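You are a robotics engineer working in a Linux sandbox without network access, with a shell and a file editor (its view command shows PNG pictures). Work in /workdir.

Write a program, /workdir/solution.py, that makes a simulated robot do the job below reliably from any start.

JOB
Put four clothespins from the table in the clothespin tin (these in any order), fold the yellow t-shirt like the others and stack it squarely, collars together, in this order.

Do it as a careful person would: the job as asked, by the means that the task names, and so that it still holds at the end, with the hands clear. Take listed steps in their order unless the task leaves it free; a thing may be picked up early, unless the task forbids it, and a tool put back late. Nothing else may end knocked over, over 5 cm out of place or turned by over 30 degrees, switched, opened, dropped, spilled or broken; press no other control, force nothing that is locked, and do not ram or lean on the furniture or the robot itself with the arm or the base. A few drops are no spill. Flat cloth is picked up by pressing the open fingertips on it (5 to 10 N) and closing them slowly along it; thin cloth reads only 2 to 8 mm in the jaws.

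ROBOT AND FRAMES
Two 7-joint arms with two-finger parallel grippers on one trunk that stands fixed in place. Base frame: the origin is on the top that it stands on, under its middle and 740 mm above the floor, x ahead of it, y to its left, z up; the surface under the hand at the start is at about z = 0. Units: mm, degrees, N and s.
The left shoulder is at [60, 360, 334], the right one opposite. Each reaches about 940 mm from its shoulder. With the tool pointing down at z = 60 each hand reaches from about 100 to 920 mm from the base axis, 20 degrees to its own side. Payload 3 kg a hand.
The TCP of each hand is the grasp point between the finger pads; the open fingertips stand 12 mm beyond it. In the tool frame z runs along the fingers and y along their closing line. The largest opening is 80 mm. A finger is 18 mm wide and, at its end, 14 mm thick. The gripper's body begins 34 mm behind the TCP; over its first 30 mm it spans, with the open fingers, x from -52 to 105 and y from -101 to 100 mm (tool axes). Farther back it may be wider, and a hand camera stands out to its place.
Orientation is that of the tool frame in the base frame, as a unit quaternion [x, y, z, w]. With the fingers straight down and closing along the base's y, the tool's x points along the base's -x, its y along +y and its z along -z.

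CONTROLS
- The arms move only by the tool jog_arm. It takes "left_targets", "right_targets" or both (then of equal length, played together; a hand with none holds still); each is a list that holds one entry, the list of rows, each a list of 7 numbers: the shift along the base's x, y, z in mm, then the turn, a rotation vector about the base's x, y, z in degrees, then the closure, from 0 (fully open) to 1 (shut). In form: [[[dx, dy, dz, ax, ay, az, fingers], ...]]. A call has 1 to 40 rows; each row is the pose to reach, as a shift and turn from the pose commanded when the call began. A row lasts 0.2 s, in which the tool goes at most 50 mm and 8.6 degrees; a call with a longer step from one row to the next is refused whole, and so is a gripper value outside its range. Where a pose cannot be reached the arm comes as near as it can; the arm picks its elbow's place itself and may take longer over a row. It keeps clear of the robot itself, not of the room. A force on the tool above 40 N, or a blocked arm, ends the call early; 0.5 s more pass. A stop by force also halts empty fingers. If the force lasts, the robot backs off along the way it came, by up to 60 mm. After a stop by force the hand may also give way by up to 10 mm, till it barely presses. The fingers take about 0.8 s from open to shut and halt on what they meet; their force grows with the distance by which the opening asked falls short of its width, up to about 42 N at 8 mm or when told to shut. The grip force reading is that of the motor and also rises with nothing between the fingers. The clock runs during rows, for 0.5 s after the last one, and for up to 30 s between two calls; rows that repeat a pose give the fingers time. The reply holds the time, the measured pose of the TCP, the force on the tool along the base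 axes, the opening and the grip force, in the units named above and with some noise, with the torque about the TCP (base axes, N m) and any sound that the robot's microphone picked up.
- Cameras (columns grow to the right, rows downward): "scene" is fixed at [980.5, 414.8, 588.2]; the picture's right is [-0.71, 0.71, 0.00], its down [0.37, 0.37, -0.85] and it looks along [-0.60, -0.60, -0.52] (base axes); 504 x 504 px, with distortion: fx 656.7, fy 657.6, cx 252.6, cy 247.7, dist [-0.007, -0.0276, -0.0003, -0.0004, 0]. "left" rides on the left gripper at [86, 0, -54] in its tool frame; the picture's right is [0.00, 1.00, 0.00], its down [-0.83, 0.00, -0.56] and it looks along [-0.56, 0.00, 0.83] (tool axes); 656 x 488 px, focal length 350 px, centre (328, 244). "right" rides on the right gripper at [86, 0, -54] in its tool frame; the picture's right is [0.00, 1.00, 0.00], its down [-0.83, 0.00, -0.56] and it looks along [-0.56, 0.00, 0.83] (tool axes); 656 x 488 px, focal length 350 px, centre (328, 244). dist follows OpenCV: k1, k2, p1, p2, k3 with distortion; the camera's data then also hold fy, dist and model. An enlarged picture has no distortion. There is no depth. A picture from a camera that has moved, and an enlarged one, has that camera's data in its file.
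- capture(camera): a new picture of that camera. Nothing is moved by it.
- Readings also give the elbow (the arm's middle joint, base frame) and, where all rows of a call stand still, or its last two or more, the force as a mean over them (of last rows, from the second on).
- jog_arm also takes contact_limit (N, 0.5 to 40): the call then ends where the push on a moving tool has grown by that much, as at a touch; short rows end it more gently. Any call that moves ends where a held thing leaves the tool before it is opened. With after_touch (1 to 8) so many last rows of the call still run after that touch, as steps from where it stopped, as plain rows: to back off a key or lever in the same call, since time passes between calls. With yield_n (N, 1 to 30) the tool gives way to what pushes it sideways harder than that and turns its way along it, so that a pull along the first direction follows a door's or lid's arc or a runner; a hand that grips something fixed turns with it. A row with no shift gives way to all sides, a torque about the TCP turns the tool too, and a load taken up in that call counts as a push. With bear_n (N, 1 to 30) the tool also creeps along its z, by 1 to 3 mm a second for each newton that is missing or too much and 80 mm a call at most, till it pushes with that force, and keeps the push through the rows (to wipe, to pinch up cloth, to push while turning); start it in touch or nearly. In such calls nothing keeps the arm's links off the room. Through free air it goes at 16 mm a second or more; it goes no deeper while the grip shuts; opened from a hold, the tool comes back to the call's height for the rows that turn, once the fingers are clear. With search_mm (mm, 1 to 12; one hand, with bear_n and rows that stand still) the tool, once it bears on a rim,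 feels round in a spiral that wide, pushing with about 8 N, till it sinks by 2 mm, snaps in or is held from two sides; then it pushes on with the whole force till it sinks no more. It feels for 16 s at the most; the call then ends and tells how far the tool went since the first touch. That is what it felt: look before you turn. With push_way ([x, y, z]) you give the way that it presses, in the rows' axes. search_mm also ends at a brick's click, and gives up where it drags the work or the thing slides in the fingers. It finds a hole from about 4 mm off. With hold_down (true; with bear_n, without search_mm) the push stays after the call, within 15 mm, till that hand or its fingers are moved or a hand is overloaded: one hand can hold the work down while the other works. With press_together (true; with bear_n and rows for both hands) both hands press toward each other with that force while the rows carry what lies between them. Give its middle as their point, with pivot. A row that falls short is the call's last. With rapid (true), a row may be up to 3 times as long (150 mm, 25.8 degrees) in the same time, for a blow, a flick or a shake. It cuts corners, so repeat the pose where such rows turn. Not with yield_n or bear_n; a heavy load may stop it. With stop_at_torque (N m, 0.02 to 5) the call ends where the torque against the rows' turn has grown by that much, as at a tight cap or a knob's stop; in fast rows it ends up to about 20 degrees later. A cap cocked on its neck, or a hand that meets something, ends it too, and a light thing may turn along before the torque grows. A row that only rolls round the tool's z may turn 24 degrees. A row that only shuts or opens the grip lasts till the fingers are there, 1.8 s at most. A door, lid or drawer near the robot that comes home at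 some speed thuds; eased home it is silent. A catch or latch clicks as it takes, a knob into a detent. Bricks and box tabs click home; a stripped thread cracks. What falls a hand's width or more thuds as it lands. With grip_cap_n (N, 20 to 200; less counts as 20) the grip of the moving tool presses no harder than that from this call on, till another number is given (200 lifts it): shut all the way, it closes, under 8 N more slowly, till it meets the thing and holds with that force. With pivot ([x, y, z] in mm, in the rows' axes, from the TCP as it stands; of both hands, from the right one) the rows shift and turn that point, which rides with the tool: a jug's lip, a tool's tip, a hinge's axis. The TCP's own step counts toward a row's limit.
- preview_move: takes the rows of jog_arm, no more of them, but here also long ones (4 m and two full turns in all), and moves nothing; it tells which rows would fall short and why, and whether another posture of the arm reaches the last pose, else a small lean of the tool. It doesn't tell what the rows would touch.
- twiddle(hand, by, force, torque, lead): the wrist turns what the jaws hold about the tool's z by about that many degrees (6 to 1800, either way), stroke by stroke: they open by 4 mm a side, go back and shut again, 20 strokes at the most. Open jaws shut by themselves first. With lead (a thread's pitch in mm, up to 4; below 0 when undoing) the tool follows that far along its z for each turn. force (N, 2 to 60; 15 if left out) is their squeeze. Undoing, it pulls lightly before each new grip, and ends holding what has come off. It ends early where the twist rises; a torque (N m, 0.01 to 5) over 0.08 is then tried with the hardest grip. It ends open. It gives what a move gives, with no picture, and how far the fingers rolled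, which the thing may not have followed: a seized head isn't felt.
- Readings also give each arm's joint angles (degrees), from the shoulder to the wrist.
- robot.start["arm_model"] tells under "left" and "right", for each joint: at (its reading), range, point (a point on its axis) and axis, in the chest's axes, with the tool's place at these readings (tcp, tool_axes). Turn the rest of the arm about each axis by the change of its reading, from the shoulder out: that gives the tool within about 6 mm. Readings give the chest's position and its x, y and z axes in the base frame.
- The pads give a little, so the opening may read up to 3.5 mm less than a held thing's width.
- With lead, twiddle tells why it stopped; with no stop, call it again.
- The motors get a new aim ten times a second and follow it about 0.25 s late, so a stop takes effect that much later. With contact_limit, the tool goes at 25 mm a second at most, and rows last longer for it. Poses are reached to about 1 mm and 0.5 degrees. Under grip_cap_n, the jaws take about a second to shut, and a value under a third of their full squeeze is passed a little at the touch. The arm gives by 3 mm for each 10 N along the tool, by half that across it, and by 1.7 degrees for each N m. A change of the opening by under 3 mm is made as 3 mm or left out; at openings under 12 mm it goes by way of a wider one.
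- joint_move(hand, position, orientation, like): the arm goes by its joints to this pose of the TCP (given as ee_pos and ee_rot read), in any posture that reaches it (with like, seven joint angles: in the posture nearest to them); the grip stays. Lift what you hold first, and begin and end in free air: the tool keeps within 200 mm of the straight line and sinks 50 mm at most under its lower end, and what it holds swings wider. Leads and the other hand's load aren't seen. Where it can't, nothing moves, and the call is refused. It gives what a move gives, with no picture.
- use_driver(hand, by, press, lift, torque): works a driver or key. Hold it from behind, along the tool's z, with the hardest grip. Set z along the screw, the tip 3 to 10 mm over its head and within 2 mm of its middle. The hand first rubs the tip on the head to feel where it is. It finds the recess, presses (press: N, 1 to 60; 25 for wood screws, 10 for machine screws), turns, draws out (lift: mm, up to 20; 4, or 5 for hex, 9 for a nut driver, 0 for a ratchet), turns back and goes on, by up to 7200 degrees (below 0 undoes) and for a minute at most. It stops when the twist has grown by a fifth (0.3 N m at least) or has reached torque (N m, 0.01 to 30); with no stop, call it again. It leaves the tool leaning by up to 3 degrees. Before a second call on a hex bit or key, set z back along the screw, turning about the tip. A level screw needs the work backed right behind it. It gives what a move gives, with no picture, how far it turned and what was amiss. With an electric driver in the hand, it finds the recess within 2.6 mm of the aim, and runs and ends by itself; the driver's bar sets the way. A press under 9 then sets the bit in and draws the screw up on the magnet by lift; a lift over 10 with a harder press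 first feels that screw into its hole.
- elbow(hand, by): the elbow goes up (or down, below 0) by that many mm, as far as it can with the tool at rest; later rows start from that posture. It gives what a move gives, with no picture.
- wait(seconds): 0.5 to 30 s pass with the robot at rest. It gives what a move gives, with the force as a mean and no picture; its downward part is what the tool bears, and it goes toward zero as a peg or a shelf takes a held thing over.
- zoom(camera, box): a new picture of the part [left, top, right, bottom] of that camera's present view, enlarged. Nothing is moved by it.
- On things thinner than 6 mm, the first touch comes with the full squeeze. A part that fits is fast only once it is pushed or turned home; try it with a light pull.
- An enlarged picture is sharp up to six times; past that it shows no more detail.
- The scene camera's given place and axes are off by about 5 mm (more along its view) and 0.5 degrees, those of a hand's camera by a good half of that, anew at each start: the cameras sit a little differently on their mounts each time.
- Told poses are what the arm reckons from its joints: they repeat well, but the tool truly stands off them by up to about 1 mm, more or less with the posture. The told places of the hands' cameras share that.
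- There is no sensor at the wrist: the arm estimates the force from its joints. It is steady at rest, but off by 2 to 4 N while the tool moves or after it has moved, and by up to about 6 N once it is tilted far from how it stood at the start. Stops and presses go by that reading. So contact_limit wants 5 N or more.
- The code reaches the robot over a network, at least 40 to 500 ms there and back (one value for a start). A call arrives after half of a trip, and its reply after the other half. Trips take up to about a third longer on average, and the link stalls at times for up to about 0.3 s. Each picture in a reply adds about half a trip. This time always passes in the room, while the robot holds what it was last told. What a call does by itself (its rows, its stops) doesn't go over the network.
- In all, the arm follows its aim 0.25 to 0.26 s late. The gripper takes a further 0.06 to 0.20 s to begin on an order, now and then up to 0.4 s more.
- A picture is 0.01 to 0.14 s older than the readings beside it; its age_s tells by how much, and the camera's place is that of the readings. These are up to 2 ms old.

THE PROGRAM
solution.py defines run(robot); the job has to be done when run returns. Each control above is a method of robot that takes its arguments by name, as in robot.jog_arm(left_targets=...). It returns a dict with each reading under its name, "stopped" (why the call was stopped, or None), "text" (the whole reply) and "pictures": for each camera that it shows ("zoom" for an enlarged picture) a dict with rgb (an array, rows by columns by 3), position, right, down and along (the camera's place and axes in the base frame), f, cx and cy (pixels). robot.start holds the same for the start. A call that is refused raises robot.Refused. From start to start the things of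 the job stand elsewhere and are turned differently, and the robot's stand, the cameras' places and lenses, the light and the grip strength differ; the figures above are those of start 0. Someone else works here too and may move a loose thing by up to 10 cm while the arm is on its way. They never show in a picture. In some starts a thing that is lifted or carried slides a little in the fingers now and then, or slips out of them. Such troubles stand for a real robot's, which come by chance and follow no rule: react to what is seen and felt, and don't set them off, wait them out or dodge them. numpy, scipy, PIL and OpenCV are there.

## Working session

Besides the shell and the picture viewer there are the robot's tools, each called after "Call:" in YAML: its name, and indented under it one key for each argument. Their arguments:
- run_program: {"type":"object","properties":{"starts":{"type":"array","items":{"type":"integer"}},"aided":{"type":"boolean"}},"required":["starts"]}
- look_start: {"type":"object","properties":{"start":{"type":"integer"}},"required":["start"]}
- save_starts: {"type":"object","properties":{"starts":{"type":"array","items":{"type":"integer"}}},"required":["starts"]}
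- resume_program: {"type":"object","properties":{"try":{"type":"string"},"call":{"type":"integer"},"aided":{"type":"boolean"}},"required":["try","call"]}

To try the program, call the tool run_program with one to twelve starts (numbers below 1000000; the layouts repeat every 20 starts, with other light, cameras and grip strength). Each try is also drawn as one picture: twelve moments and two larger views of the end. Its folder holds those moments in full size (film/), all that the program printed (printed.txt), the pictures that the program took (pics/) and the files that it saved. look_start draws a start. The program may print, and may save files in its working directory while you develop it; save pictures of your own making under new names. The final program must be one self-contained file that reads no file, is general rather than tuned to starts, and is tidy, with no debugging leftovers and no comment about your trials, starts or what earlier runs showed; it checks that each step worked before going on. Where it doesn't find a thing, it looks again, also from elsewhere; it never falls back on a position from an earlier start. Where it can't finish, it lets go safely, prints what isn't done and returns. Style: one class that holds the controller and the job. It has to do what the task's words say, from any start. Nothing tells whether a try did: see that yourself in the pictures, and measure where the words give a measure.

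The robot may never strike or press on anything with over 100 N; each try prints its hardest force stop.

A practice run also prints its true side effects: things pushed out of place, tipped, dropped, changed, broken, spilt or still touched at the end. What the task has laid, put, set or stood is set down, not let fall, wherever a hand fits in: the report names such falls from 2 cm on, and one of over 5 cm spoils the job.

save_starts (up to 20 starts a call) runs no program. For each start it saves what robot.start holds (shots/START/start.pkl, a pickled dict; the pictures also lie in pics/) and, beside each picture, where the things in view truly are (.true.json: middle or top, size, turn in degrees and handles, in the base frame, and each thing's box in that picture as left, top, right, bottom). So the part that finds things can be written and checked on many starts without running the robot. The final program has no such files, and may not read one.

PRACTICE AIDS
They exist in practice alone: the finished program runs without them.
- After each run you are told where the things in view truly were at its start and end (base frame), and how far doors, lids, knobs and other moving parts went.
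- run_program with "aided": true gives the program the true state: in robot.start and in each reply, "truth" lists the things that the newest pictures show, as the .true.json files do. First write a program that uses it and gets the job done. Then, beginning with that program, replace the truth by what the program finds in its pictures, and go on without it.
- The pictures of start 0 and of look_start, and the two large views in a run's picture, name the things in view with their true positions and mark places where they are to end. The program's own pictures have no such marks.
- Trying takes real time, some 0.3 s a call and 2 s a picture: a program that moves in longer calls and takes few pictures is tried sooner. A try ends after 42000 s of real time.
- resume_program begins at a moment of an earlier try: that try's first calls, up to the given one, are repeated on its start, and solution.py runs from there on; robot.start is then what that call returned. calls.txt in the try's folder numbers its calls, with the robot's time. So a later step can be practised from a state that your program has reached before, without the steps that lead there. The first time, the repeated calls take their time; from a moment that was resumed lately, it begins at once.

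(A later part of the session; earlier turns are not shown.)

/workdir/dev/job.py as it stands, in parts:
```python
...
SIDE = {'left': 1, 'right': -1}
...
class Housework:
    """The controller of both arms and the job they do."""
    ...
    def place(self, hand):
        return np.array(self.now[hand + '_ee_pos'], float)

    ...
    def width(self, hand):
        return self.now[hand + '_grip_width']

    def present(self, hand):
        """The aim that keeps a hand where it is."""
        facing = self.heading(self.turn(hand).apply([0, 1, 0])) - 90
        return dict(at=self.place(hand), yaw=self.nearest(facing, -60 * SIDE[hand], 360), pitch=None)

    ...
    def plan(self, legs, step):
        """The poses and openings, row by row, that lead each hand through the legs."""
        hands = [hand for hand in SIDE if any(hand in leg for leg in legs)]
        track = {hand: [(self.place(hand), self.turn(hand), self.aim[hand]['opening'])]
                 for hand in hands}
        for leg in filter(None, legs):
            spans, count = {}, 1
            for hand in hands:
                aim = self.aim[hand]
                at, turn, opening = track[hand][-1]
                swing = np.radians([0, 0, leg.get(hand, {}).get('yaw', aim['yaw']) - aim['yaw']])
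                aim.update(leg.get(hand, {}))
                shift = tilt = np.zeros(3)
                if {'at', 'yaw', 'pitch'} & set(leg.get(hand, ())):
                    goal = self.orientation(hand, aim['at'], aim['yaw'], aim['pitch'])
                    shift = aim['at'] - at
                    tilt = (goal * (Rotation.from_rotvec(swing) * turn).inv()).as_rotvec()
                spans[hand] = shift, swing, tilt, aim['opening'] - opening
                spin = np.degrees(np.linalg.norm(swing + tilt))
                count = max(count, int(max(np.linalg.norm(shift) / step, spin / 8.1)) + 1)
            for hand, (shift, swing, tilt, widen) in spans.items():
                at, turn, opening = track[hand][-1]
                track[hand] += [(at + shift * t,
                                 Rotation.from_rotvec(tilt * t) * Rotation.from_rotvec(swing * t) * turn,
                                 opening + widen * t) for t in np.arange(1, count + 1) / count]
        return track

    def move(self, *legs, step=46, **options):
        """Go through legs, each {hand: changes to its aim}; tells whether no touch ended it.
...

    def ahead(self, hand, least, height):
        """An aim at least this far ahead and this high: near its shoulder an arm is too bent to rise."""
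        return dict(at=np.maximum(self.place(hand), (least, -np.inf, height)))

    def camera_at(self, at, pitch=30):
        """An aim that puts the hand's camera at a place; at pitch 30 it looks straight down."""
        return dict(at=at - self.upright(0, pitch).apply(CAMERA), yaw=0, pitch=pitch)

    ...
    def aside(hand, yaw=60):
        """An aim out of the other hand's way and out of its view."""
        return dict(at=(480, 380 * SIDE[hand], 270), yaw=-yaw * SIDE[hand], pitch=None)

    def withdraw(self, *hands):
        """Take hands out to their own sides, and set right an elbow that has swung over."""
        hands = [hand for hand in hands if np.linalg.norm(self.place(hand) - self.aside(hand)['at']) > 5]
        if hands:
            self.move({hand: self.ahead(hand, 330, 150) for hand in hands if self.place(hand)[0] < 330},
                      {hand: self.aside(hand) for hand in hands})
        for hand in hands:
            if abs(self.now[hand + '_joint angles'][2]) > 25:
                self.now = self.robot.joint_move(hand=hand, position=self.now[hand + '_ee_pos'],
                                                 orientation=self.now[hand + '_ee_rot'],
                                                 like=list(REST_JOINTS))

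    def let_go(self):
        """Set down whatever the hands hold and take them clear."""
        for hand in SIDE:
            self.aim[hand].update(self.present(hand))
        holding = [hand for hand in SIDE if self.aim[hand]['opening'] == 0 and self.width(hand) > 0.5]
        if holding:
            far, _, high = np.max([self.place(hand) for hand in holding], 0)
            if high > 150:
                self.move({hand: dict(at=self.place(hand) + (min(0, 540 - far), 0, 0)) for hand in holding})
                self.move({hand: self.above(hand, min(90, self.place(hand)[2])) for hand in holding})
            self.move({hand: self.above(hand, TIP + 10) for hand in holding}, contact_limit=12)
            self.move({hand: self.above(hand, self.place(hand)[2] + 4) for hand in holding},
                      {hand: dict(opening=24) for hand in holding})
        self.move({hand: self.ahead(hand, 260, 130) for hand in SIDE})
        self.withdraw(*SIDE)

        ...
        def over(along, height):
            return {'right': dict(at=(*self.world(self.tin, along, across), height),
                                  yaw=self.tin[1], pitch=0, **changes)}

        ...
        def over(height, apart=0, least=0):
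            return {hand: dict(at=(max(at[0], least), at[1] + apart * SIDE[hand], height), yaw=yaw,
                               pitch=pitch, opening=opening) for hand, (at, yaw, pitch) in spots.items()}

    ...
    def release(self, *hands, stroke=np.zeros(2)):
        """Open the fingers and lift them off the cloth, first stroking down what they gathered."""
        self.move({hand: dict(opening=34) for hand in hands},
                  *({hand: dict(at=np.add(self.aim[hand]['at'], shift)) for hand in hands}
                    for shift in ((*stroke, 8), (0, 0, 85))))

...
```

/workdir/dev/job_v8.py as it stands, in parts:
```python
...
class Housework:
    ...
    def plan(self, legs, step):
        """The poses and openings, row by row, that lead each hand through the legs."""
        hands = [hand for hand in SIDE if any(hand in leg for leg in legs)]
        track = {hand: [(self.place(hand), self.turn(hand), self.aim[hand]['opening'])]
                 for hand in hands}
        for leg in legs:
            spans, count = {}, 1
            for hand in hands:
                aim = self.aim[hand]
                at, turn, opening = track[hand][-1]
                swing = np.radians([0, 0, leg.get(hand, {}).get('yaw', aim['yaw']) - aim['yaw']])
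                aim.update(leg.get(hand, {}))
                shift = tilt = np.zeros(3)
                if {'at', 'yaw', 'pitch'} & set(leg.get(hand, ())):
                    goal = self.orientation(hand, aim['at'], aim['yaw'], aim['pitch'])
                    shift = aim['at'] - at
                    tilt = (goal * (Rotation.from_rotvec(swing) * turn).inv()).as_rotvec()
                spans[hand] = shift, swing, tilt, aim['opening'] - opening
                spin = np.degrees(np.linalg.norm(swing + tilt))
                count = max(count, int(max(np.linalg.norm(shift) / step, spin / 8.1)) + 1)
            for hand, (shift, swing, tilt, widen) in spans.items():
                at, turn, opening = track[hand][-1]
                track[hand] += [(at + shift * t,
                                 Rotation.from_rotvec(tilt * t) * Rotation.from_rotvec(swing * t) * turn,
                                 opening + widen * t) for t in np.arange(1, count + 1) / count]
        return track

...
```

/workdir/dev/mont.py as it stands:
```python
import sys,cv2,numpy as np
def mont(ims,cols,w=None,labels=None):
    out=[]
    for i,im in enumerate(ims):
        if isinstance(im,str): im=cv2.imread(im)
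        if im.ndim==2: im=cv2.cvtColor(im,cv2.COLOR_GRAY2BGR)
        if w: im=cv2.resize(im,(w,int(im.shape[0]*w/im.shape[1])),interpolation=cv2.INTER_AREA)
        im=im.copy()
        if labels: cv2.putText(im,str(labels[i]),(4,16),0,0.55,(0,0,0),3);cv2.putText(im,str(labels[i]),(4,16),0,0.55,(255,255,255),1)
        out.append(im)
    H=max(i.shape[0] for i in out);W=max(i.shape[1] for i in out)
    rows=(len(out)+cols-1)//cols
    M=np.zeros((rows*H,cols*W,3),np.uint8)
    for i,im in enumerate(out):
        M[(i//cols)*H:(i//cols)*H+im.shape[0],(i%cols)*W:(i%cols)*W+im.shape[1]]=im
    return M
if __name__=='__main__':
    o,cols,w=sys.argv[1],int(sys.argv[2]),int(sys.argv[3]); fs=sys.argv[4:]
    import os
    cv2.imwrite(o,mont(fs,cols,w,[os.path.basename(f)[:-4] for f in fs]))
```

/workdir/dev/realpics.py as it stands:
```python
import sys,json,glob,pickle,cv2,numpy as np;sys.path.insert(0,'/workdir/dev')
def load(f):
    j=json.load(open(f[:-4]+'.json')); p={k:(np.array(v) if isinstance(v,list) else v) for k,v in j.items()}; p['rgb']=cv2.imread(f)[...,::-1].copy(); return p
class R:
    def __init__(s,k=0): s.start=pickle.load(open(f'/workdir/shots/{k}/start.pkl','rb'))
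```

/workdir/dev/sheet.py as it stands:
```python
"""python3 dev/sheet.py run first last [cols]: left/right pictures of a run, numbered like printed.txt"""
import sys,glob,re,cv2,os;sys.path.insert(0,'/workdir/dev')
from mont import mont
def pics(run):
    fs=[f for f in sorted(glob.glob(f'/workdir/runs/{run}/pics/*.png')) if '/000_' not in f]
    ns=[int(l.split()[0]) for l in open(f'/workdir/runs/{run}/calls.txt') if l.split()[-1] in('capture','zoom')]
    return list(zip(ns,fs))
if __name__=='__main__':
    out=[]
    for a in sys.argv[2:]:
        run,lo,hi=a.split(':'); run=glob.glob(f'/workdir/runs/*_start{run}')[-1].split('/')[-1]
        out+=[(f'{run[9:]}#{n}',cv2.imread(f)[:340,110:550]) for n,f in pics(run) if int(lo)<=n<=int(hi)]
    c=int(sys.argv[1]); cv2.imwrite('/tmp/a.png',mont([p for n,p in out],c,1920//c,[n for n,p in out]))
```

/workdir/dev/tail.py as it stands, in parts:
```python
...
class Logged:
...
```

```bash
cd /workdir; cat > dev/exp19.py <<'EOF'


def run(robot):
    r = Logged(robot); h = Housework.__new__(Housework)
    h.robot = r; h.now = robot.start; h.errors = RuntimeError, robot.Refused
    print(robot.start['text'])
    h.aim = {hand: dict(h.present(hand), opening=34.0, pitch=None) for hand in SIDE}
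    print(h.aim)
    try: h.withdraw(*SIDE)
    except h.errors as e: print('ERR', e)
    print(h.now['text'])
    try: h.move({hand: h.aside(hand) for hand in SIDE})
    except h.errors as e: print('ERR', e)
    print(h.now['text'])
EOF
cat dev/job.py dev/tail.py dev/exp19.py > solution.py; cat dev/fake.py | head -220
```

```text
import numpy as np,cv2,pickle,json,os
from scipy.spatial.transform import Rotation as Rot
from cloth import *
from arm import arm,gap
from act import Act
H2=('left','right'); CAM=np.array([86.,0,-54]); AX=np.array([[0,1,0],[-.827,0,-.562],[-.562,0,.827]])
def way(a): return np.array([np.cos(np.radians(a)),np.sin(np.radians(a))])
def boxmesh(c,a,sz,z0,z1,col,off=(0,0)):
    u,v=way(a),way(a+90); P=np.array([[*(c+u*(off[0]+i*sz[0]/2)+v*(off[1]+j*sz[1]/2)),z] for z in (z0,z1) for i,j in ((-1,-1),(1,-1),(1,1),(-1,1))])
    T=[[4,5,6],[4,6,7]]+[t for k in range(4) for t in ([k,(k+1)%4,k+4],[(k+1)%4,(k+1)%4+4,k+4])]
    return P,np.c_[np.array(col)*np.r_[[.8]*4,[1]*4][:,None],np.zeros(8)],np.array(T)
class Fake:
    class Refused(Exception): pass
    def __init__(s,seed,pins=True,heap=True,verbose=False,**par):
        s.rs=rs=np.random.RandomState(seed); s.seed=seed; s.verbose=verbose
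        s.a=Act(**{**dict(c=rs.uniform(10,14),mut=rs.uniform(.45,.7),mu=rs.uniform(.35,.5)),**par}); s.c=c=s.a.c
        th=json.load(open(f'/workdir/shots/{seed%20}/pics/000_scene.true.json'))['things']
        for cam in ('left','right'): th+=[t for t in json.load(open(f'/workdir/shots/{seed%20}/pics/000_{cam}.true.json'))['things'] if all(t.get('centre')!=u.get('centre') for u in th)]
        get=lambda n,d:([[np.array(t['centre'][:2]),t['yaw'],0] for t in th if t['name']==n and 'centre' in t] or [d])
        s.pins=get('clothespin',None) if pins else []; s.tin=get('clothespin tin',[np.array([400.,-170]),90,0])[0]; s.pile=get('folded blue t-shirt',[np.array([rs.uniform(485,575),rs.uniform(460,580)]),rs.uniform(62,120),0])[0]; s.pile[1]+=90
        if not pins: s.tin=[np.array([365.,-347]),0,0]
        if heap:
            f=f'/tmp/heaps/{seed}.pkl'
            if not os.path.exists(f):
                a=s.a; r2=np.random.RandomState(seed); a.grab('l',c.x[r2.randint(c.nv)]); a.go(l=[0,0,560],speed=450); a.rest(0.4); a.go(l=[r2.randn()*20,r2.randn()*20,110],speed=300); a.free(); a.rest(0.6)
                os.makedirs('/tmp/heaps',exist_ok=True); pickle.dump(c.x,open(f,'wb'))
            c.x[:]=pickle.load(open(f,'rb')); c.v[:]=0; c.x[:,:2]+=[495,150]-c.x[:,:2].mean(0)
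        st=pickle.load(open(f'/workdir/shots/{seed%20}/start.pkl','rb'))
        s.p={h:np.array(st[h+'_ee_pos']) for h in H2}; s.R={h:Rot.from_quat(st[h+'_ee_rot']) for h in H2}; s.w={h:80. for h in H2}; s.held={h:None for h in H2}
        s.t=0; s.awake=0; s.n=0; s.pics=[]; s.notes=[]; s.film=[]; s.cost=0
        s.start=s.reply(); s.start['pictures']={h:dict(st['pictures'][h]) for h in H2}
        for h in H2: r=s.start['pictures'][h]['rgb'].copy(); r[:,328:]=r[:,328:0:-1]; s.start['pictures'][h]['rgb']=r
    def note(s,m):
        if not s.notes or s.notes[-1][:2]!=(s.n,m.split()[0]): s.notes.append((s.n,m.split()[0],m)); s.verbose and print('   !!',s.n,m)
    def reply(s,stopped=None):
        r=dict(stopped=stopped,text='',clock=round(s.t,1),pictures={})
        for h in H2:
            r.update({h+'_ee_pos':s.p[h].tolist(),h+'_ee_rot':s.R[h].as_quat().tolist(),h+'_grip_width':s.w[h],h+'_wrist_force':[0,0,0],h+'_grip_force':0,h+'_joint angles':[0]*7,h+'_elbow':arm(h,s.p[h][None],s.R[h].as_matrix()[None])[2]['E'][0].tolist()})
        return r
    def local(s,o,p): return np.array([(p[:2]-o[0])@way(o[1]),(p[:2]-o[0])@way(o[1]+90)])
    def yaw(s,h): x=-s.R[h].as_matrix()[:,0]; return np.degrees(np.arctan2(x[1],x[0]))
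    def grip(s,h,w):
        p=s.p[h]; c=s.c
        if s.held[h] is not None:
            if w>s.w[h]+3:
                if s.held[h][0]=='cloth': c.w[s.held[h][1]]=1; s.awake=0.7
                elif s.held[h][0]=='pin': s.held[h][1][2]=4 if abs(s.local(s.tin,p)[1])<35 else 0
                s.held[h]=None; s.w[h]=w
            return
        if w<s.w[h]:
            for o in s.pins:
                if w<16 and p[2]<26 and o[2]==0 and (abs(s.local(o,p))<(45,8)).all(): s.held[h]=('pin',o,s.local(o,p)*[1,0],o[1]-s.yaw(h)); s.w[h]=15; return
            l=s.local(s.tin,p)
            if w<3 and p[2]<58 and abs(l[0])<65 and abs(abs(l[1])-41)<10: s.held[h]=('tin',s.tin,l,s.tin[1]-s.yaw(h)); s.w[h]=1; return
            if w<6<=s.w[h]:
                L=s.R[h].inv().apply(c.x[:,:3]-p); i=np.nonzero((np.hypot(L[:,0]/12,L[:,1]/16)<1)&(L[:,2]<16)&(c.w>0))[0]
                if len(i): s.held[h]=('cloth',i,L[i]); c.w[i]=0; s.w[h]=2.5; return
        s.w[h]=w
    def advance(s,goal,dur=0.2):
        c=s.c; n=int(round(dur*100)); act=[h for h in H2 if s.held[h] and s.held[h][0]=='cloth']
        if act: s.awake=max(s.awake,dur)
        if s.awake>0:
            c.boxes([((340,185),0,(780,1190),0),(s.pile[0],s.pile[1],(229,189),42),(s.tin[0],s.tin[1],(150,85),50)])
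            for h in act:
                p,R=goal.get(h,(s.p[h],s.R[h])); _,i,L=s.held[h]; c.v[i,:3]=(R.apply(L)+p-c.x[i,:3])/dur
            for k in range(n): c.step()
            s.awake-=dur; s.cost+=dur*20
            if s.awake<=0 and not act: c.v[:]=0
        else: s.cost+=dur*7
        for h,(p,R) in goal.items():
            p0,y0=s.p[h],s.yaw(h)
            s.p[h],s.R[h]=p,R; k=s.held[h]
            if p[2]<25 and s.w[h]>70 and (abs(s.local(s.pile,p))<(126,106)).all():
                o=s.pile; old=[o[0].copy(),o[1]]; d=-way(s.yaw(h)); o[1]+=(s.yaw(h)-y0+180)%360-180; l=s.local(o,p); j=int(abs(d@way(o[1]))<.7)
                o[0]=o[0]+d*((126,106)[j]-abs(l[j])); m=np.full(c.nv,np.linalg.norm(c.x[:,:2].mean(0)-old[0])<70); q=c.x[m,:2]-old[0]
                c.x[m,:2]=o[0]+np.outer(q@way(old[1]),way(o[1]))+np.outer(q@way(old[1]+90),way(o[1]+90))
            if k and k[0]=='tin': ins=[(q,s.local(s.tin,q[0]),q[1]-s.tin[1]) for q in s.pins if q[2]==4]
            if k and k[0]!='cloth':
                o=k[1]; o[1]=s.yaw(h)+k[3]; o[0]=p[:2]-k[2][0]*way(o[1])-k[2][1]*way(o[1]+90)
                if k[0]=='pin': o[2]=p[2]-16
                else:
                    for q,l,a in ins: q[0]=o[0]+l[0]*way(o[1])+l[1]*way(o[1]+90); q[1]=o[1]+a
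        s.t+=dur
        if goal:
            M={h:arm(h,s.p[h][None],s.R[h].as_matrix()[None]) for h in H2}; g=gap(M['left'][0],M['right'][0])[0]
            if g<30: s.note(f'gap {g:.0f} {s.p["left"].round()} {s.p["right"].round()}')
            for h in goal:
                if M[h][1][0]<0: s.note(f'slack {h} {M[h][1][0]:.0f} {s.p[h].round()} '+str({k:round(float(v[0])) for k,v in M[h][2].items() if k!='E'}))
                X=s.R[h].apply([[x,y,-34] for x,y in [(-52,0),(105,0),(105,25),(105,-25),(60,0)]+[(x,y) for x in (-32,32) for y in (-100,-60,0,60,100)]]+[[x,y*(s.w[h]/2+12),12] for x in (-9,9) for y in (-1,1)])+s.p[h]
                for q in X:
                    if q[2]<-3 and q[0]<730: s.note(f'table {h} {q.round()}')
                    if q[2]<42 and s.w[h]<70 and (abs(s.local(s.pile,q))<(117,97)).all(): s.note(f'pile {h} {q.round()}')
                for q in (X[:-4] if s.p[h][2]>20 and (abs(s.local(s.tin,s.p[h]))<(75,50)).all() else X):
                    if q[2]<52 and (abs(s.local(s.tin,q))<(78,46)).all(): s.note(f'tin {h} {q.round()}')
    def taut(s):
        if all(s.held[h] and s.held[h][0]=='cloth' for h in H2):
            A,B=(s.c.UV[s.held[h][1],:2] for h in H2); return np.linalg.norm(A[:,None]-B,axis=-1).min()+22
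        return 1e9
    def jog_arm(s,left_targets=None,right_targets=None,contact_limit=None,bear_n=None,rapid=False,**o):
        s.n+=1; T={h:np.array(t[0]) for h,t in zip(H2,(left_targets,right_targets)) if t is not None}; k=3 if rapid else 1
        for t in T.values():
            assert t.shape[1]==7 and 1<=len(t)<=40 and len(t)==len(next(iter(T.values()))); f=np.vstack([np.zeros(7),t]); r=Rot.from_rotvec(f[:,3:6],degrees=True)
            if np.linalg.norm(np.diff(f[:,:3],axis=0),axis=1).max()>50*k or np.degrees((r[1:]*r[:-1].inv()).magnitude()).max()>8.6*k or t[:,6].min()<0 or t[:,6].max()>1: raise s.Refused('step')
        if bear_n:
            def low(h): return 12+42*(abs(s.local(s.pile,s.p[h]))<(115,95)).all()+1.0*(np.linalg.norm(s.c.x[:,:2]-s.p[h][:2],axis=1)<12).sum()/2
            s.advance({h:(np.r_[s.p[h][:2],low(h)],s.R[h]) for h in T},0.4)
        base={h:(s.p[h],s.R[h]) for h in T}; stop=None
        for i in range(len(next(iter(T.values())))):
            g={h:(base[h][0]+t[i,:3],Rot.from_rotvec(t[i,3:6],degrees=True)*base[h][1]) for h,t in T.items()}
            if contact_limit:
                p0=dict(s.p); n=int(max(np.linalg.norm(g[h][0]-p0[h]) for h in T)/5)+1
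                for j in range(1,n+1):
                    s.advance({h:(p0[h]+(g[h][0]-p0[h])*j/n,g[h][1]) for h in T})
                    if np.linalg.norm(s.p['left']-s.p['right'])>s.taut()+10 and len(T)==2: stop='touch'
                    if s.held['right'] and s.held['right'][0]=='pin' and s.p['right'][2]<min(22+14*sum(q[2]==4 for q in s.pins),50) and g['right'][0][2]<p0['right'][2]: stop='touch'
                    if stop: break
                if stop: break
            else:
                still=all(np.linalg.norm(g[h][0]-s.p[h])<1e-6 for h in T)
                if still:
                    for h,t in T.items(): s.grip(h,80*(1-t[i,6]))
                s.advance(g,0.7 if still else 0.2)
                if np.linalg.norm(s.p['left']-s.p['right'])>s.taut()+30: s.note(f'overstretch {np.linalg.norm(s.p["left"]-s.p["right"])-s.taut():.0f}')
            for h,t in T.items(): s.grip(h,80*(1-t[i,6]))
        s.advance({},0.7); return s.reply(stop)
    def elbow(s,hand,by): return s.reply()
    def joint_move(s,**k): return s.reply()
    def wait(s,seconds): s.advance({},seconds); return s.reply()
    def render(s,cam,W=656,H=488):
        c=s.c; ms=[cloth_mesh(c,cam['position'])]
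        g=np.array([[x,y,0] for x in np.linspace(-50,730,27) for y in np.linspace(-410,780,38)]); T=[[i*38+j,i*38+j+1,i*38+38+j+d] if d else [i*38+j,i*38+39+j,i*38+38+j] for i in range(26) for j in range(37) for d in (0,1)]
        ms.append((g,np.c_[np.array([190,145,108])*(1+.04*np.sin(g[:,:1]*.7)),0*g[:,0]],np.array(T)))
        ms+=[boxmesh(o[0],o[1],(106,16),o[2],o[2]+16,(240,228,190)) for o in s.pins]
        t=s.tin; red=(200,65,55); ms+=[boxmesh(t[0],t[1],(146,81),0,4,red)]+[boxmesh(t[0],t[1],(150,3),0,50,red,(0,k*41)) for k in (1,-1)]+[boxmesh(t[0],t[1],(3,85),0,50,red,(k*73.5,0)) for k in (1,-1)]
        o=s.pile; ms+=[boxmesh(o[0]-6,o[1],(215,189),0,21,(70,110,70),(-7,0)),boxmesh(o[0],o[1],(215,189),21,42,(80,120,165),(-7,0)),*[boxmesh(o[0],o[1],(14,14),21,42,(80,120,165),(107,k)) for k in (54,-54)],boxmesh(o[0],o[1],(6,80),42,43,(55,85,120),(70,0))]
        zb,out,idb=draw(cam,ms,W,H); im=out[...,:3].copy(); im[idb<0]=(120,110,95); m=(idb>=0)&(idb<len(c.T))
        d=np.where(m,1/np.maximum(zb,1e-6),0); db=cv2.GaussianBlur(d,(0,0),4)/np.maximum(cv2.GaussianBlur(m.astype(f32),(0,0),4),1e-3)
        im[m]=shirt_colour(out[m][:,:2],c.panel[idb[m]]==1)*out[m][:,2:3]*np.clip(1-(d-db)[m]*0.06,0.4,1)[:,None]
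        return np.clip(im+s.rs.randn(H,W,3)*2,0,255).astype(np.uint8)
    def truth(s):
        c=s.c; P=lambda u,v:c.x[c.near(u,v),:3].astype(float).round().tolist()
        return [dict(name='yellow t-shirt',own_corners=[P(-158,0),P(158,0),P(243,313),P(-243,313)],neck=P(0,408),lies_open=0)]
    def capture(s,camera):
        if camera=='scene': return dict(pictures={})
        s.n+=1; s.advance({},0.4); R=s.R[camera]; A=R.apply(AX)
        cam=dict(position=s.p[camera]+R.apply(CAM),right=A[0],down=A[1],along=A[2],f=350.,cx=328.,cy=244.); cam['rgb']=s.render(cam); s.pics.append((s.n,cam['rgb']))
        return dict(pictures={camera:cam},truth=s.truth(),text='',stopped=None)
    def zoom(s,camera,box): return dict(pictures={'zoom':None})
```

Call:
resume_program:
  try: "024_start213"
  call: 116

```text
start 213: the program ran to its end; ended at 253 s after 2 calls; force stops 0; side effects: pin tin was pushed out of place; picture: runs/025_start213/film.png
truly, at the start (base frame, mm): clothespin middle [531.0, -223.0, 8.0], turned 98.0 degrees; pin tin top [439.0, -245.0, 4.0], turned 94.0 degrees; clothespin middle [623.0, -217.0, 8.0], turned -4.0 degrees; clothespin middle [655.0, -177.0, 8.0], turned 2.0 degrees; clothespin middle [555.0, -65.0, 8.0], turned 1.0 degrees; yellow t-shirt middle [489.0, 167.0, 34.0], its own corners (two of the hem, then the upper outer ends) [[558.0, 167.0, 2.0], [501.0, 167.0, 1.0], [460.0, 261.0, 1.0], [548.0, 85.0, 5.0]], the middle of its top edge [398.0, 172.0, 2.0], 21% lying open; clothespin tin middle [439.0, -245.0, 25.0], turned 94.0 degrees; folded blue t-shirt middle [489.0, 522.0, 31.0], turned 63.0 degrees; folded green t-shirt middle [480.0, 518.0, 10.0], turned 61.0 degrees
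truly, at the end (base frame, mm): clothespin middle [364.0, -354.0, 12.0], turned 0.0 degrees; pin tin top [362.0, -342.0, 4.0], turned 0.0 degrees; clothespin middle [364.0, -334.0, 12.0], turned 1.0 degrees; clothespin middle [362.0, -355.0, 28.0], turned 0.0 degrees; clothespin middle [344.0, -334.0, 28.0], turned -3.0 degrees; yellow t-shirt middle [477.0, -2.0, 5.0], its own corners (two of the hem, then the upper outer ends) [[271.0, -151.0, 13.0], [252.0, 30.0, 20.0], [545.0, 77.0, 23.0], [605.0, -198.0, 5.0]], the middle of its top edge [668.0, 46.0, 2.0], 75% lying open; folded blue t-shirt middle [489.0, 522.0, 31.0], turned 63.0 degrees; clothespin tin middle [362.0, -342.0, 25.0], turned 0.0 degrees; folded green t-shirt middle [480.0, 518.0, 10.0], turned 61.0 degrees
4(6.766689086531926), 'pitch': None, 'opening': 34.0}, 'right': {'at': array([279.,  37., 111.]), 'yaw': np.float64(6.651752410331881), 'pitch': None, 'opening': 34.0}}
#1 withdraw jog_arm real5 t=249.9 12r  L[529.  48. 111.] w33.9 F[-2.  1.  2.] j[ 25.  23.   9. 124.  -6.  33.  44.] R[300.  37. 126.] w33.9 F[ 1. -0. -2.] j[ 19.  10.  38. 144. -12.  28.  61.]  right hand out of reach, approached as far as the arm can: row 1 (row 1: the arm would meet the other arm; short by 7.0 mm and 0.0 degrees)
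ERR a move fell short: None
clock: 249.9
left_ee_pos: [528.6, 47.8, 110.6]
left_ee_rot: [-0.059, 0.998, 0.0, -0.002]
left_wrist_force: [-2.0, 1.3, 1.6]
left_torque: [-0.13, -0.24, 0.09]
left_grip_width: 33.9
left_grip_force: 0.0
left_joint angles: [24.9, 22.7, 8.6, 124.5, -5.8, 33.4, 44.4]
left_elbow: [233.9, 266.1, 593.9]
right_ee_pos: [299.5, 36.9, 126.2]
right_ee_rot: [-0.058, 0.998, 0.001, -0.003]
right_wrist_force: [0.9, -0.1, -1.5]
right_torque: [0.04, 0.13, -0.12]
right_grip_width: 33.9
right_grip_force: 0.0
right_joint angles: [19.1, 10.2, 37.9, 144.3, -12.5, 28.3, 61.0]
right_elbow: [157.0, -273.0, 633.9]
right hand out of reach, approached as far as the arm can: row 1 (row 1: the arm would meet the other arm; short by 7.0 mm and 0.0 degrees)
left joints allow a turn about the tool's z of: [290.0, 0.0]
right joints allow a turn about the tool's z of: [60.0, -300.0]
chest position: [0.2, 0.0, 334.1]
chest axes: [[1.0, 0.0, 0.0], [0.0, 1.0, 0.0], [0.0, 0.0, 1.0]]
#2 run jog_arm real4 t=253.0 11r  L[479. 380. 270.] w33.9 F[ 1. -1.  1.] j[  3. -18.  -6. 148.  -2.  50. -62.] R[ 480. -380.  270.] w33.9 F[ 0.  0. -1.] j[ -1. -17.  -2. 147.  -0.  50. -63.]  
clock: 253.0
left_ee_pos: [479.0, 380.1, 270.5]
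left_ee_rot: [0.502, 0.865, 0.0, 0.002]
left_wrist_force: [1.2, -0.8, 1.0]
left_torque: [0.1, 0.1, -0.26]
left_grip_width: 33.9
left_grip_force: 0.0
left_joint angles: [2.7, -17.7, -5.5, 147.5, -2.0, 49.9, -61.6]
left_elbow: [42.9, 368.9, 660.0]
right_ee_pos: [479.9, -379.9, 270.2]
right_ee_rot: [-0.501, 0.865, 0.001, 0.003]
right_wrist_force: [0.2, 0.5, -0.8]
right_torque: [-0.12, 0.12, -0.04]
right_grip_width: 33.9
right_grip_force: 0.1
right_joint angles: [-1.1, -17.4, -1.7, 147.4, -0.3, 49.8, -62.7]
right_elbow: [44.0, -362.0, 659.9]
left joints allow a turn about the tool's z of: [190.0, -190.0]
right joints allow a turn about the tool's z of: [190.0, -190.0]
chest position: [0.2, 0.0, 334.1]
chest axes: [[1.0, 0.0, 0.0], [0.0, 1.0, 0.0], [0.0, 0.0, 1.0]]
```

```bash
cd /workdir; cp dev/job_v8.py solution.py; diff dev/job.py dev/job_v9.py && echo same; tail -14 runs/021_start190/calls.txt | tr '\n' ';'; echo; cat runs/022_start190/printed.txt | cut -c1-420 | grep -v "^left_\|^right_\|^chest\|^clock" | head -60
```

```text
same
122 264.9 s jog_arm;123 267.9 s jog_arm;124 270.3 s jog_arm;125 270.5 s capture;126 275.4 s jog_arm;127 278.5 s jog_arm;128 282.6 s jog_arm;129 284.7 s jog_arm;130 285.9 s jog_arm;131 286.8 s jog_arm;132 289.6 s jog_arm;133 291.0 s jog_arm;134 292.2 s jog_arm;135 293.3 s jog_arm;
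left joints allow a turn about the tool's z of: [240.0, -200.0]
right joints allow a turn about the tool's z of: [190.0, -240.0]
{'left': {'at': [59.21, -23.33, -33.31, 142.49, -14.82, 58.22, 36.05], 'range': [[-164.0, 164.0], [-99.0, 99.0], [-164.0, 164.0], [6.0, 174.0], [-164.0, 164.0], [-33.0, 179.0], [-209.0, 119.0]], 'point': [[60.0, 360.0, 0.0], [60.0, 360.0, 0.0], [-4.1, 467.5, 290.2], [67.3, 436.3, 317.5], [377.6, 236.6, 183.0], [377.6, 236.6, 183.0], [448.7, 184.8, 76.0]], 'axis': [[0.0, 0.0, -1.0], [0.8591, 0.5119, 0.0], [0.2027, -0.
{'left': {'at': array([208.,  94.,  31.]), 'yaw': np.float64(-90.4049154844364), 'pitch': 0, 'opening': 0.0}, 'right': {'at': array([199., -52.,  31.]), 'yaw': np.float64(89.83786138229311), 'pitch': 0, 'opening': 0.0}}
PREVIEW left (0, 0, 85) every row is in reach
PREVIEW right (0, 0, 85) every row is in reach
PREVIEW left (30, 0, 85) every row is in reach
PREVIEW right (30, 0, 85) every row is in reach
PREVIEW left (60, 0, 85) every row is in reach
PREVIEW right (60, 0, 85) every row is in reach
PREVIEW left (0, -30, 85) every row is in reach
PREVIEW right (0, -30, 85) every row is in reach
PREVIEW left (0, 40, 85) left hand would fall short: row 1 (row 1: joint 4 at its end (1 is at the shoulder); short by 56.0 mm and 0.0 degrees; another posture of the arm reaches the last pose)
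PREVIEW right (0, 40, 85) every row is in reach
PREVIEW left (-46, 0, 8) every row is in reach
PREVIEW right (-46, 0, 8) every row is in reach
#1 release jog_arm real18 t=287.4 5r  L[181.  95.  68.] w34.3 F[-2. -1.  0.] j[ -5.   2.  65. 174. -17.   6. -13.] R[175. -52.  76.] w33.5 F[-2.  1. -1.] j[ 47.   2.  21. 168.  -4.  10. -18.]  left hand out of reach, approached as far as the arm can: row 4 (row 4: joint 4 at its end (1 is at the shoulder); short by 10.0 mm and 0.0 degrees)
ERR a move fell short: None
left hand out of reach, approached as far as the arm can: row 4 (row 4: joint 4 at its end (1 is at the shoulder); short by 10.0 mm and 0.0 degrees)
left joints allow a turn about the tool's z of: [0.0, -130.0]
right joints allow a turn about the tool's z of: [140.0, -190.0]
#2 let_go jog_arm real1 t=288.3 2r  L[181.  95.  68.] w34.3 F[ 0. -1.  0.] j[-14.   2.  74. 174. -15.   6. -14.] R[176. -51. 104.] w33.5 F[-1.  1. -1.] j[ 49.  -5.  22. 168.   7.  17. -26.]  left hand out of reach, approached as far as the arm can: row 1 (row 1: joint 4 at its end (1 is at the shoulder); short by 30.0 mm and 2.0 degrees)
ERR a move fell short: None
left hand out of reach, approached as far as the arm can: row 1 (row 1: joint 4 at its end (1 is at the shoulder); short by 30.0 mm and 2.0 degrees)
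left joints allow a turn about the tool's z of: [10.0, -130.0]
right joints allow a turn about the tool's z of: [150.0, -190.0]
#3 let_go jog_arm real1 t=289.2 2r  L[181.  95.  70.] w34.3 F[ 1. -0. -1.] j[-26.   2.  85. 174. -21.   7. -10.] R[176. -51. 116.] w33.5 F[-1.  1.  1.] j[ 50.  -9.  22. 169.  10.  20. -27.]  left hand out of reach, approached as far as the arm can: row 1 (row 1: joint 4 at its end (1 is at the shoulder); short by 30.0 mm and 2.0 degrees)
ERR a move fell short: None
left hand out of reach, approached as far as the arm can: row 1 (row 1: joint 4 at its end (1 is at the shoulder); short by 30.0 mm and 2.0 degrees)
left joints allow a turn about the tool's z of: [20.0, -130.0]
right joints allow a turn about the tool's z of: [80.0, -190.0]
```

```bash
cd /workdir; python3 - <<'EOF'
s=open('dev/job.py').read()
def rep(a,b):
    global s
    assert s.count(a)==1,a
    s=s.replace(a,b)
rep('''    def ahead(self, hand, least, height):
        """An aim at least this far ahead and this high: near its shoulder an arm is too bent to rise."""
        return dict(at=np.maximum(self.place(hand), (least, -np.inf, height)))

''','')
rep('''        """Take hands out to their own sides, and set right an elbow that has swung over."""
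''','''        """Take hands up and out to their own sides, and set right an elbow that has swung over.

        Near its shoulder an arm is too bent to rise, so there the hands go ahead, both alike.
        """
''')
rep('''            self.move({hand: self.ahead(hand, 330, 150) for hand in hands if self.place(hand)[0] < 330},
                      {hand: self.aside(hand) for hand in hands})
''','''            ahead = max(0, 270 - min(self.place(hand)[0] for hand in hands))
            self.move({hand: dict(at=self.place(hand) + (ahead, 0, max(0, 130 - self.place(hand)[2])))
                       for hand in hands}, {hand: self.aside(hand) for hand in hands})
''')
rep('''        self.move({hand: self.ahead(hand, 260, 130) for hand in SIDE})
''','')
rep('for leg in filter(None, legs):','for leg in legs:')
open('dev/job.py','w').write(s)
EOF
diff dev/job.py dev/job_v8.py; grep -n "withdraw" dev/job.py; python3 dev/finals.py 024
```

```text
74c74
<         lean = leans[np.argmax((wrist_out > 170) & (span > 225) & (span < 675))]
---
>         lean = leans[np.argmax((wrist_out > 170) & (span > 215) & (span < 675))]
164,167c164
<         """Take hands up and out to their own sides, and set right an elbow that has swung over.
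< 
<         Near its shoulder an arm is too bent to rise, so there the hands go ahead, both alike.
<         """
---
>         """Take hands out to their own sides, and set right an elbow that has swung over."""
170,172c167
<             ahead = max(0, 270 - min(self.place(hand)[0] for hand in hands))
<             self.move({hand: dict(at=self.place(hand) + (ahead, 0, max(0, 130 - self.place(hand)[2])))
<                        for hand in hands}, {hand: self.aside(hand) for hand in hands})
---
>             self.move({hand: self.aside(hand) for hand in hands})
191a187
>         self.move({hand: self.above(hand, max(self.place(hand)[2], 130)) for hand in SIDE})
703,704c699,700
<         for hand, (_, _, pitch) in spots.items():
<             self.aim[hand].update(at=self.place(hand), opening=0, pitch=pitch or None)
---
>         for hand in spots:
>             self.aim[hand].update(at=self.place(hand), opening=0)
163:    def withdraw(self, *hands):
192:        self.withdraw(*SIDE)
586:        self.withdraw('right')
622:        self.withdraw(OTHER[hand])
656:        self.withdraw(*SIDE)
1074:            self.attempt('taking the hands clear', self.withdraw, *SIDE)
200#285 239x190 fill 0.91 at 485,486 h159
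202#195 241x197 fill 0.91 at 548,450 h192
204#168 226x202 fill 0.89 at 563,580 h160
206#171 240x192 fill 0.93 at 511,536 h208
208#180 224x189 fill 0.93 at 546,578 h163
210#118 402x282 fill 0.82 at 465,-16 h185
213#111 396x408 fill 0.72 at 472,10 h188
214#160 228x194 fill 0.92 at 506,517 h173
215#174 230x183 fill 0.94 at 531,555 h174
217#155 402x320 fill 0.74 at 483,-46 h180
219#114 400x356 fill 0.80 at 460,28 h180
230#110 390x385 fill 0.76 at 466,30 h179
```

View /tmp/a.png

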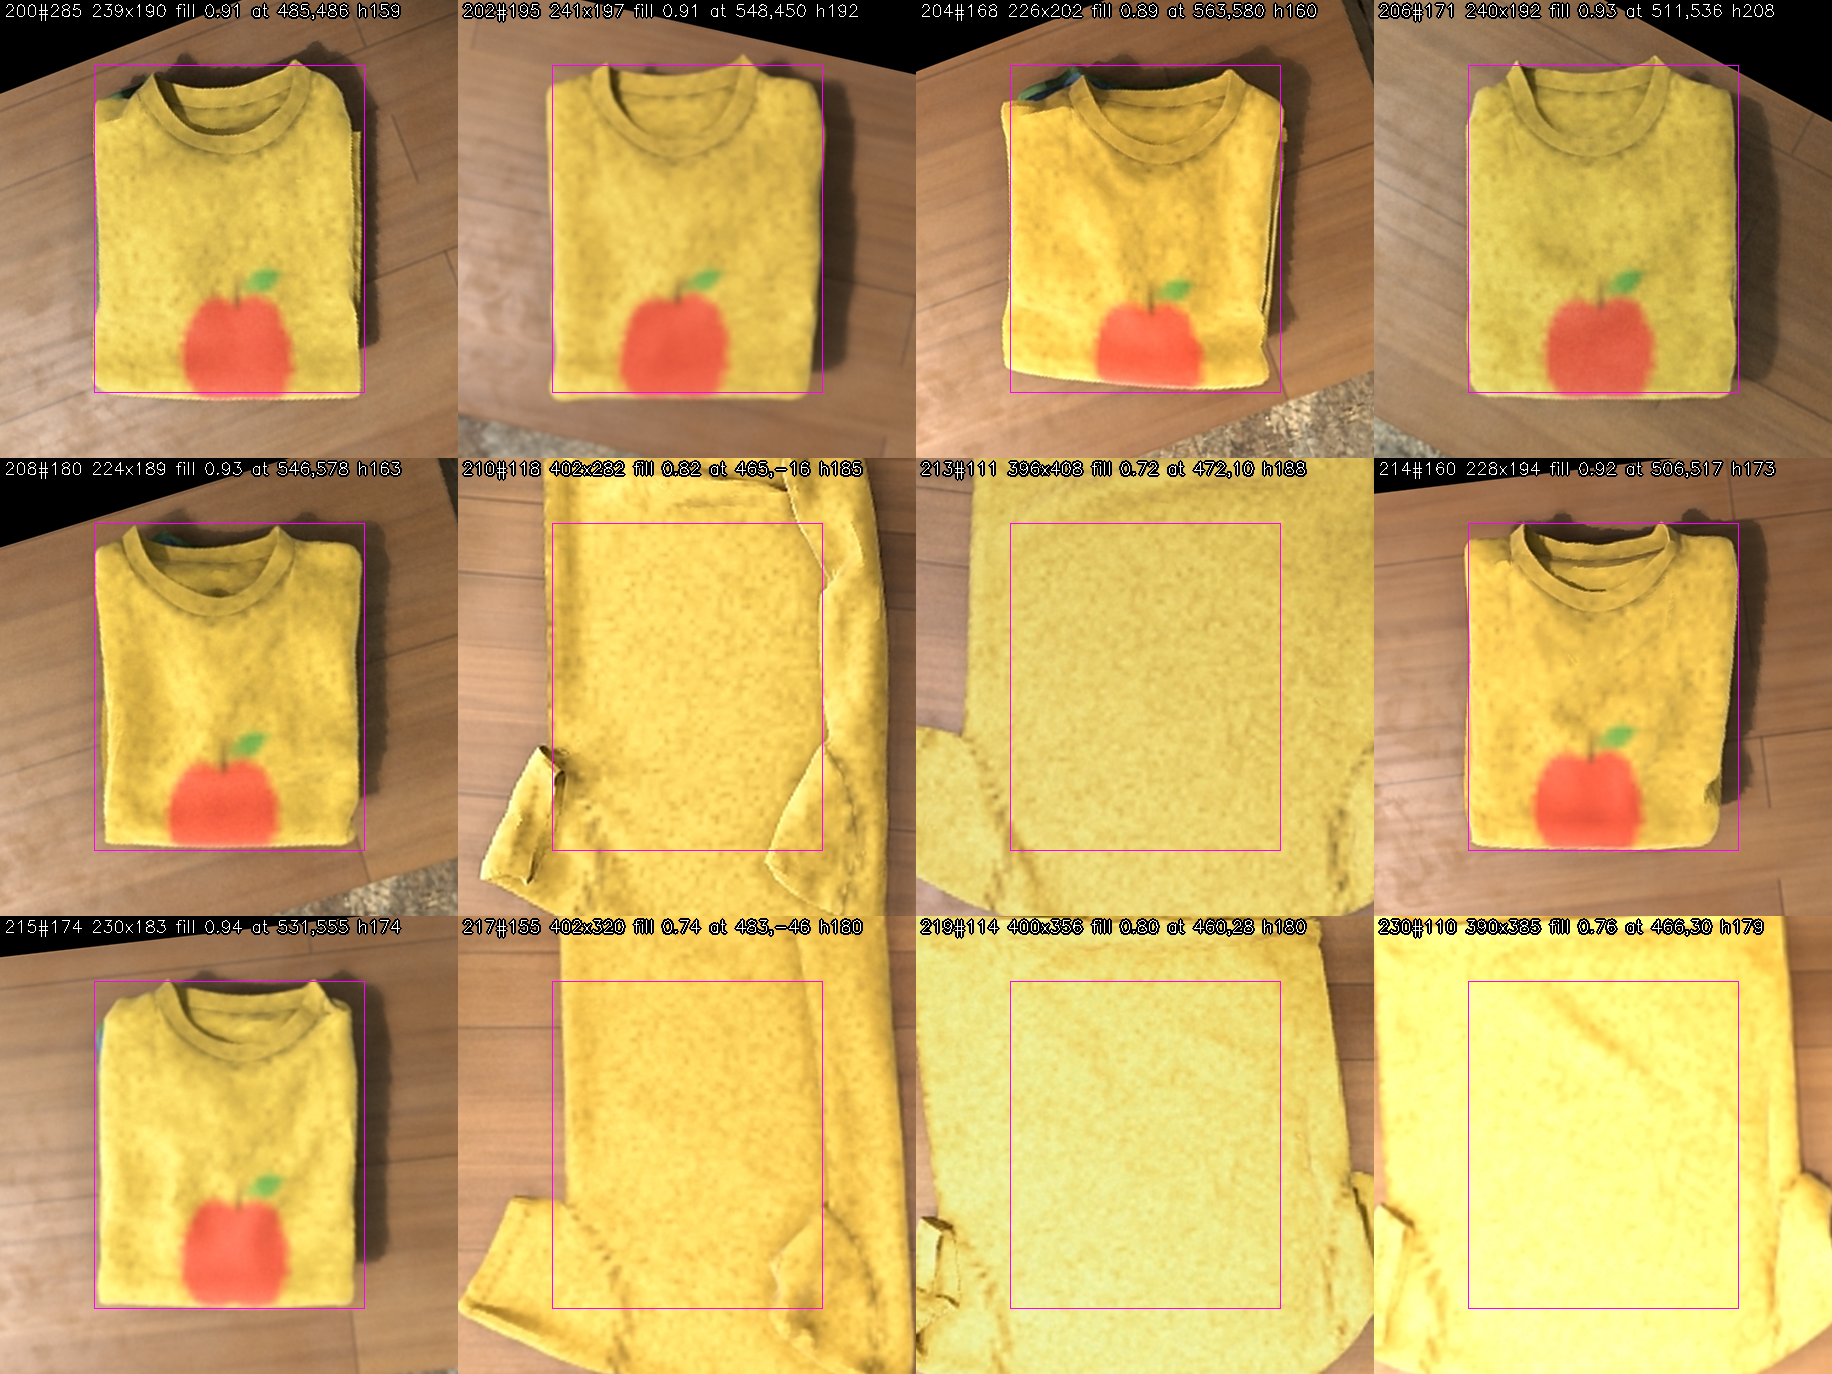

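```bash
cd /workdir; cat > dev/exp20.py <<'EOF'


def run(robot):
    r = Logged(robot); h = Housework.__new__(Housework)
    h.robot = r; h.now = robot.start; h.errors = RuntimeError, robot.Refused
    held = h.width('left') < 15
    h.aim = {hand: dict(h.present(hand), opening=0.0 if held else 34.0, pitch=None) for hand in SIDE}
    print(h.aim)
    try:
        if held: h.release(*SIDE, stroke=np.array([-46., 1.5]))
        h.withdraw(*SIDE)
        h.move({'left': h.camera_at((480, 70, 590), 24)})
        h.withdraw(*SIDE)
        h.let_go()
        print('FINE')
    except h.errors as e: print('ERR', e)
EOF
cat dev/job.py dev/tail.py dev/exp20.py > solution.py; python3 -m py_compile solution.py
```

```text
(no output)
```

Call:
resume_program:
  try: "024_start213"
  call: 116

```text
start 213: the program ran to its end; ended at 259 s after 3 calls; force stops 0; side effects: pin tin was pushed out of place; picture: runs/026_start213/film.png
truly, at the start (base frame, mm): clothespin middle [531.0, -223.0, 8.0], turned 98.0 degrees; pin tin top [439.0, -245.0, 4.0], turned 94.0 degrees; clothespin middle [623.0, -217.0, 8.0], turned -4.0 degrees; clothespin middle [655.0, -177.0, 8.0], turned 2.0 degrees; clothespin middle [555.0, -65.0, 8.0], turned 1.0 degrees; yellow t-shirt middle [489.0, 167.0, 34.0], its own corners (two of the hem, then the upper outer ends) [[558.0, 167.0, 2.0], [501.0, 167.0, 1.0], [460.0, 261.0, 1.0], [548.0, 85.0, 5.0]], the middle of its top edge [398.0, 172.0, 2.0], 21% lying open; clothespin tin middle [439.0, -245.0, 25.0], turned 94.0 degrees; folded blue t-shirt middle [489.0, 522.0, 31.0], turned 63.0 degrees; folded green t-shirt middle [480.0, 518.0, 10.0], turned 61.0 degrees
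truly, at the end (base frame, mm): clothespin middle [364.0, -354.0, 12.0], turned 0.0 degrees; pin tin top [362.0, -342.0, 4.0], turned 0.0 degrees; clothespin middle [364.0, -334.0, 12.0], turned 1.0 degrees; clothespin middle [362.0, -355.0, 28.0], turned 0.0 degrees; clothespin middle [344.0, -334.0, 28.0], turned -3.0 degrees; yellow t-shirt middle [477.0, -2.0, 5.0], its own corners (two of the hem, then the upper outer ends) [[271.0, -151.0, 13.0], [252.0, 30.0, 20.0], [545.0, 77.0, 23.0], [605.0, -198.0, 5.0]], the middle of its top edge [668.0, 46.0, 2.0], 75% lying open; clothespin tin middle [362.0, -342.0, 25.0], turned 0.0 degrees; folded green t-shirt middle [480.0, 518.0, 10.0], turned 61.0 degrees
{'left': {'at': array([528.,  48., 111.]), 'yaw': np.float64(6.766689086531926), 'pitch': None, 'opening': 34.0}, 'right': {'at': array([279.,  37., 111.]), 'yaw': np.float64(6.651752410331881), 'pitch': None, 'opening': 34.0}}
#1 withdraw jog_arm real7 t=252.1 12r  L[479. 380. 270.] w33.9 F[-0.  0.  2.] j[  4. -18.  -7. 147.  -2.  50. -61.] R[ 480. -380.  270.] w33.9 F[ 0.  1. -1.] j[  1. -17.  -4. 147.  -1.  50. -62.]  
#2 run jog_arm real3 t=254.9 9r  L[537.  69. 506.] w33.9 F[-1. -1.  2.] j[ 17.  18.  13.  67.   8. 116.  32.]  
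#3 withdraw jog_arm real5 t=258.4 10r  L[481. 380. 270.] w33.9 F[-1.  1.  2.] j[  3. -17.  -5. 147.  -2.  50. -61.]  
FINE
```

Call:
resume_program:
  try: "021_start190"
  call: 128

```text
start 190: the program ran to its end; ended at 294 s after 4 calls; force stops 0; side effects: pin tin was pushed out of place; picture: runs/027_start190/film.png
truly, at the start (base frame, mm): clothespin middle [638.0, -160.0, 8.0], turned -14.0 degrees; pin tin top [388.0, -138.0, 4.0], turned 64.0 degrees; clothespin middle [646.0, -63.0, 8.0], turned -12.0 degrees; clothespin middle [629.0, -228.0, 8.0], turned -13.0 degrees; clothespin middle [532.0, -125.0, 8.0], turned 77.0 degrees; yellow t-shirt middle [501.0, 173.0, 34.0], its own corners (two of the hem, then the upper outer ends) [[433.0, 173.0, 2.0], [489.0, 173.0, 1.0], [530.0, 79.0, 1.0], [442.0, 255.0, 5.0]], the middle of its top edge [592.0, 168.0, 2.0], 21% lying open; folded blue t-shirt middle [577.0, 472.0, 31.0], turned 101.0 degrees; folded green t-shirt middle [566.0, 460.0, 10.0], turned 99.0 degrees; clothespin tin middle [388.0, -138.0, 25.0], turned 64.0 degrees
truly, at the end (base frame, mm): clothespin middle [361.0, -358.0, 12.0], turned 1.0 degrees; pin tin top [364.0, -341.0, 4.0], turned 0.0 degrees; clothespin middle [363.0, -332.0, 12.0], turned -1.0 degrees; clothespin middle [364.0, -354.0, 28.0], turned -1.0 degrees; clothespin middle [359.0, -332.0, 28.0], turned 0.0 degrees; yellow t-shirt middle [283.0, 16.0, 14.0], its own corners (two of the hem, then the upper outer ends) [[216.0, 15.0, 8.0], [236.0, 63.0, 6.0], [223.0, -1.0, 32.0], [262.0, 67.0, 22.0]], the middle of its top edge [167.0, 13.0, 2.0], 26% lying open; folded blue t-shirt middle [577.0, 472.0, 31.0], turned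 101.0 degrees; clothespin tin middle [364.0, -341.0, 25.0], turned 0.0 degrees; folded green t-shirt middle [566.0, 460.0, 10.0], turned 99.0 degrees
{'left': {'at': array([208.,  94.,  31.]), 'yaw': np.float64(-90.4049154844364), 'pitch': None, 'opening': 0.0}, 'right': {'at': array([199., -52.,  31.]), 'yaw': np.float64(89.83786138229311), 'pitch': None, 'opening': 0.0}}
#1 release jog_arm real39 t=285.1 5r  L[208.  94. 115.] w34.3 F[ 0.  0. -0.] j[ 26. -14.  42. 171.  23.  24. -45.] R[198. -52. 116.] w33.5 F[-2.  0. -1.] j[ 44.  -7.  24. 167.   9.  20. -30.]  
#2 withdraw jog_arm real4 t=288.1 11r  L[480. 380. 270.] w34.3 F[-0. -1.  1.] j[-11. -17.   8. 147.   3.  50. -65.] R[ 481. -380.  270.] w33.5 F[-1.  0.  0.] j[ 12. -18. -14. 147.  -6.  50. -58.]  
#3 run jog_arm real3 t=290.5 9r  L[536.  69. 507.] w34.3 F[1. 2. 2.] j[  5.  19.  29.  68.   4. 115.  35.]  
#4 withdraw jog_arm real5 t=293.9 10r  L[481. 380. 269.] w34.3 F[-1. -1.  0.] j[-14. -17.  11. 147.   4.  50. -66.]  
FINE
```

```bash
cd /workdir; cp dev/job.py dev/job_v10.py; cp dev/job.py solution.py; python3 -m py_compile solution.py
```

```text
(no output)
```

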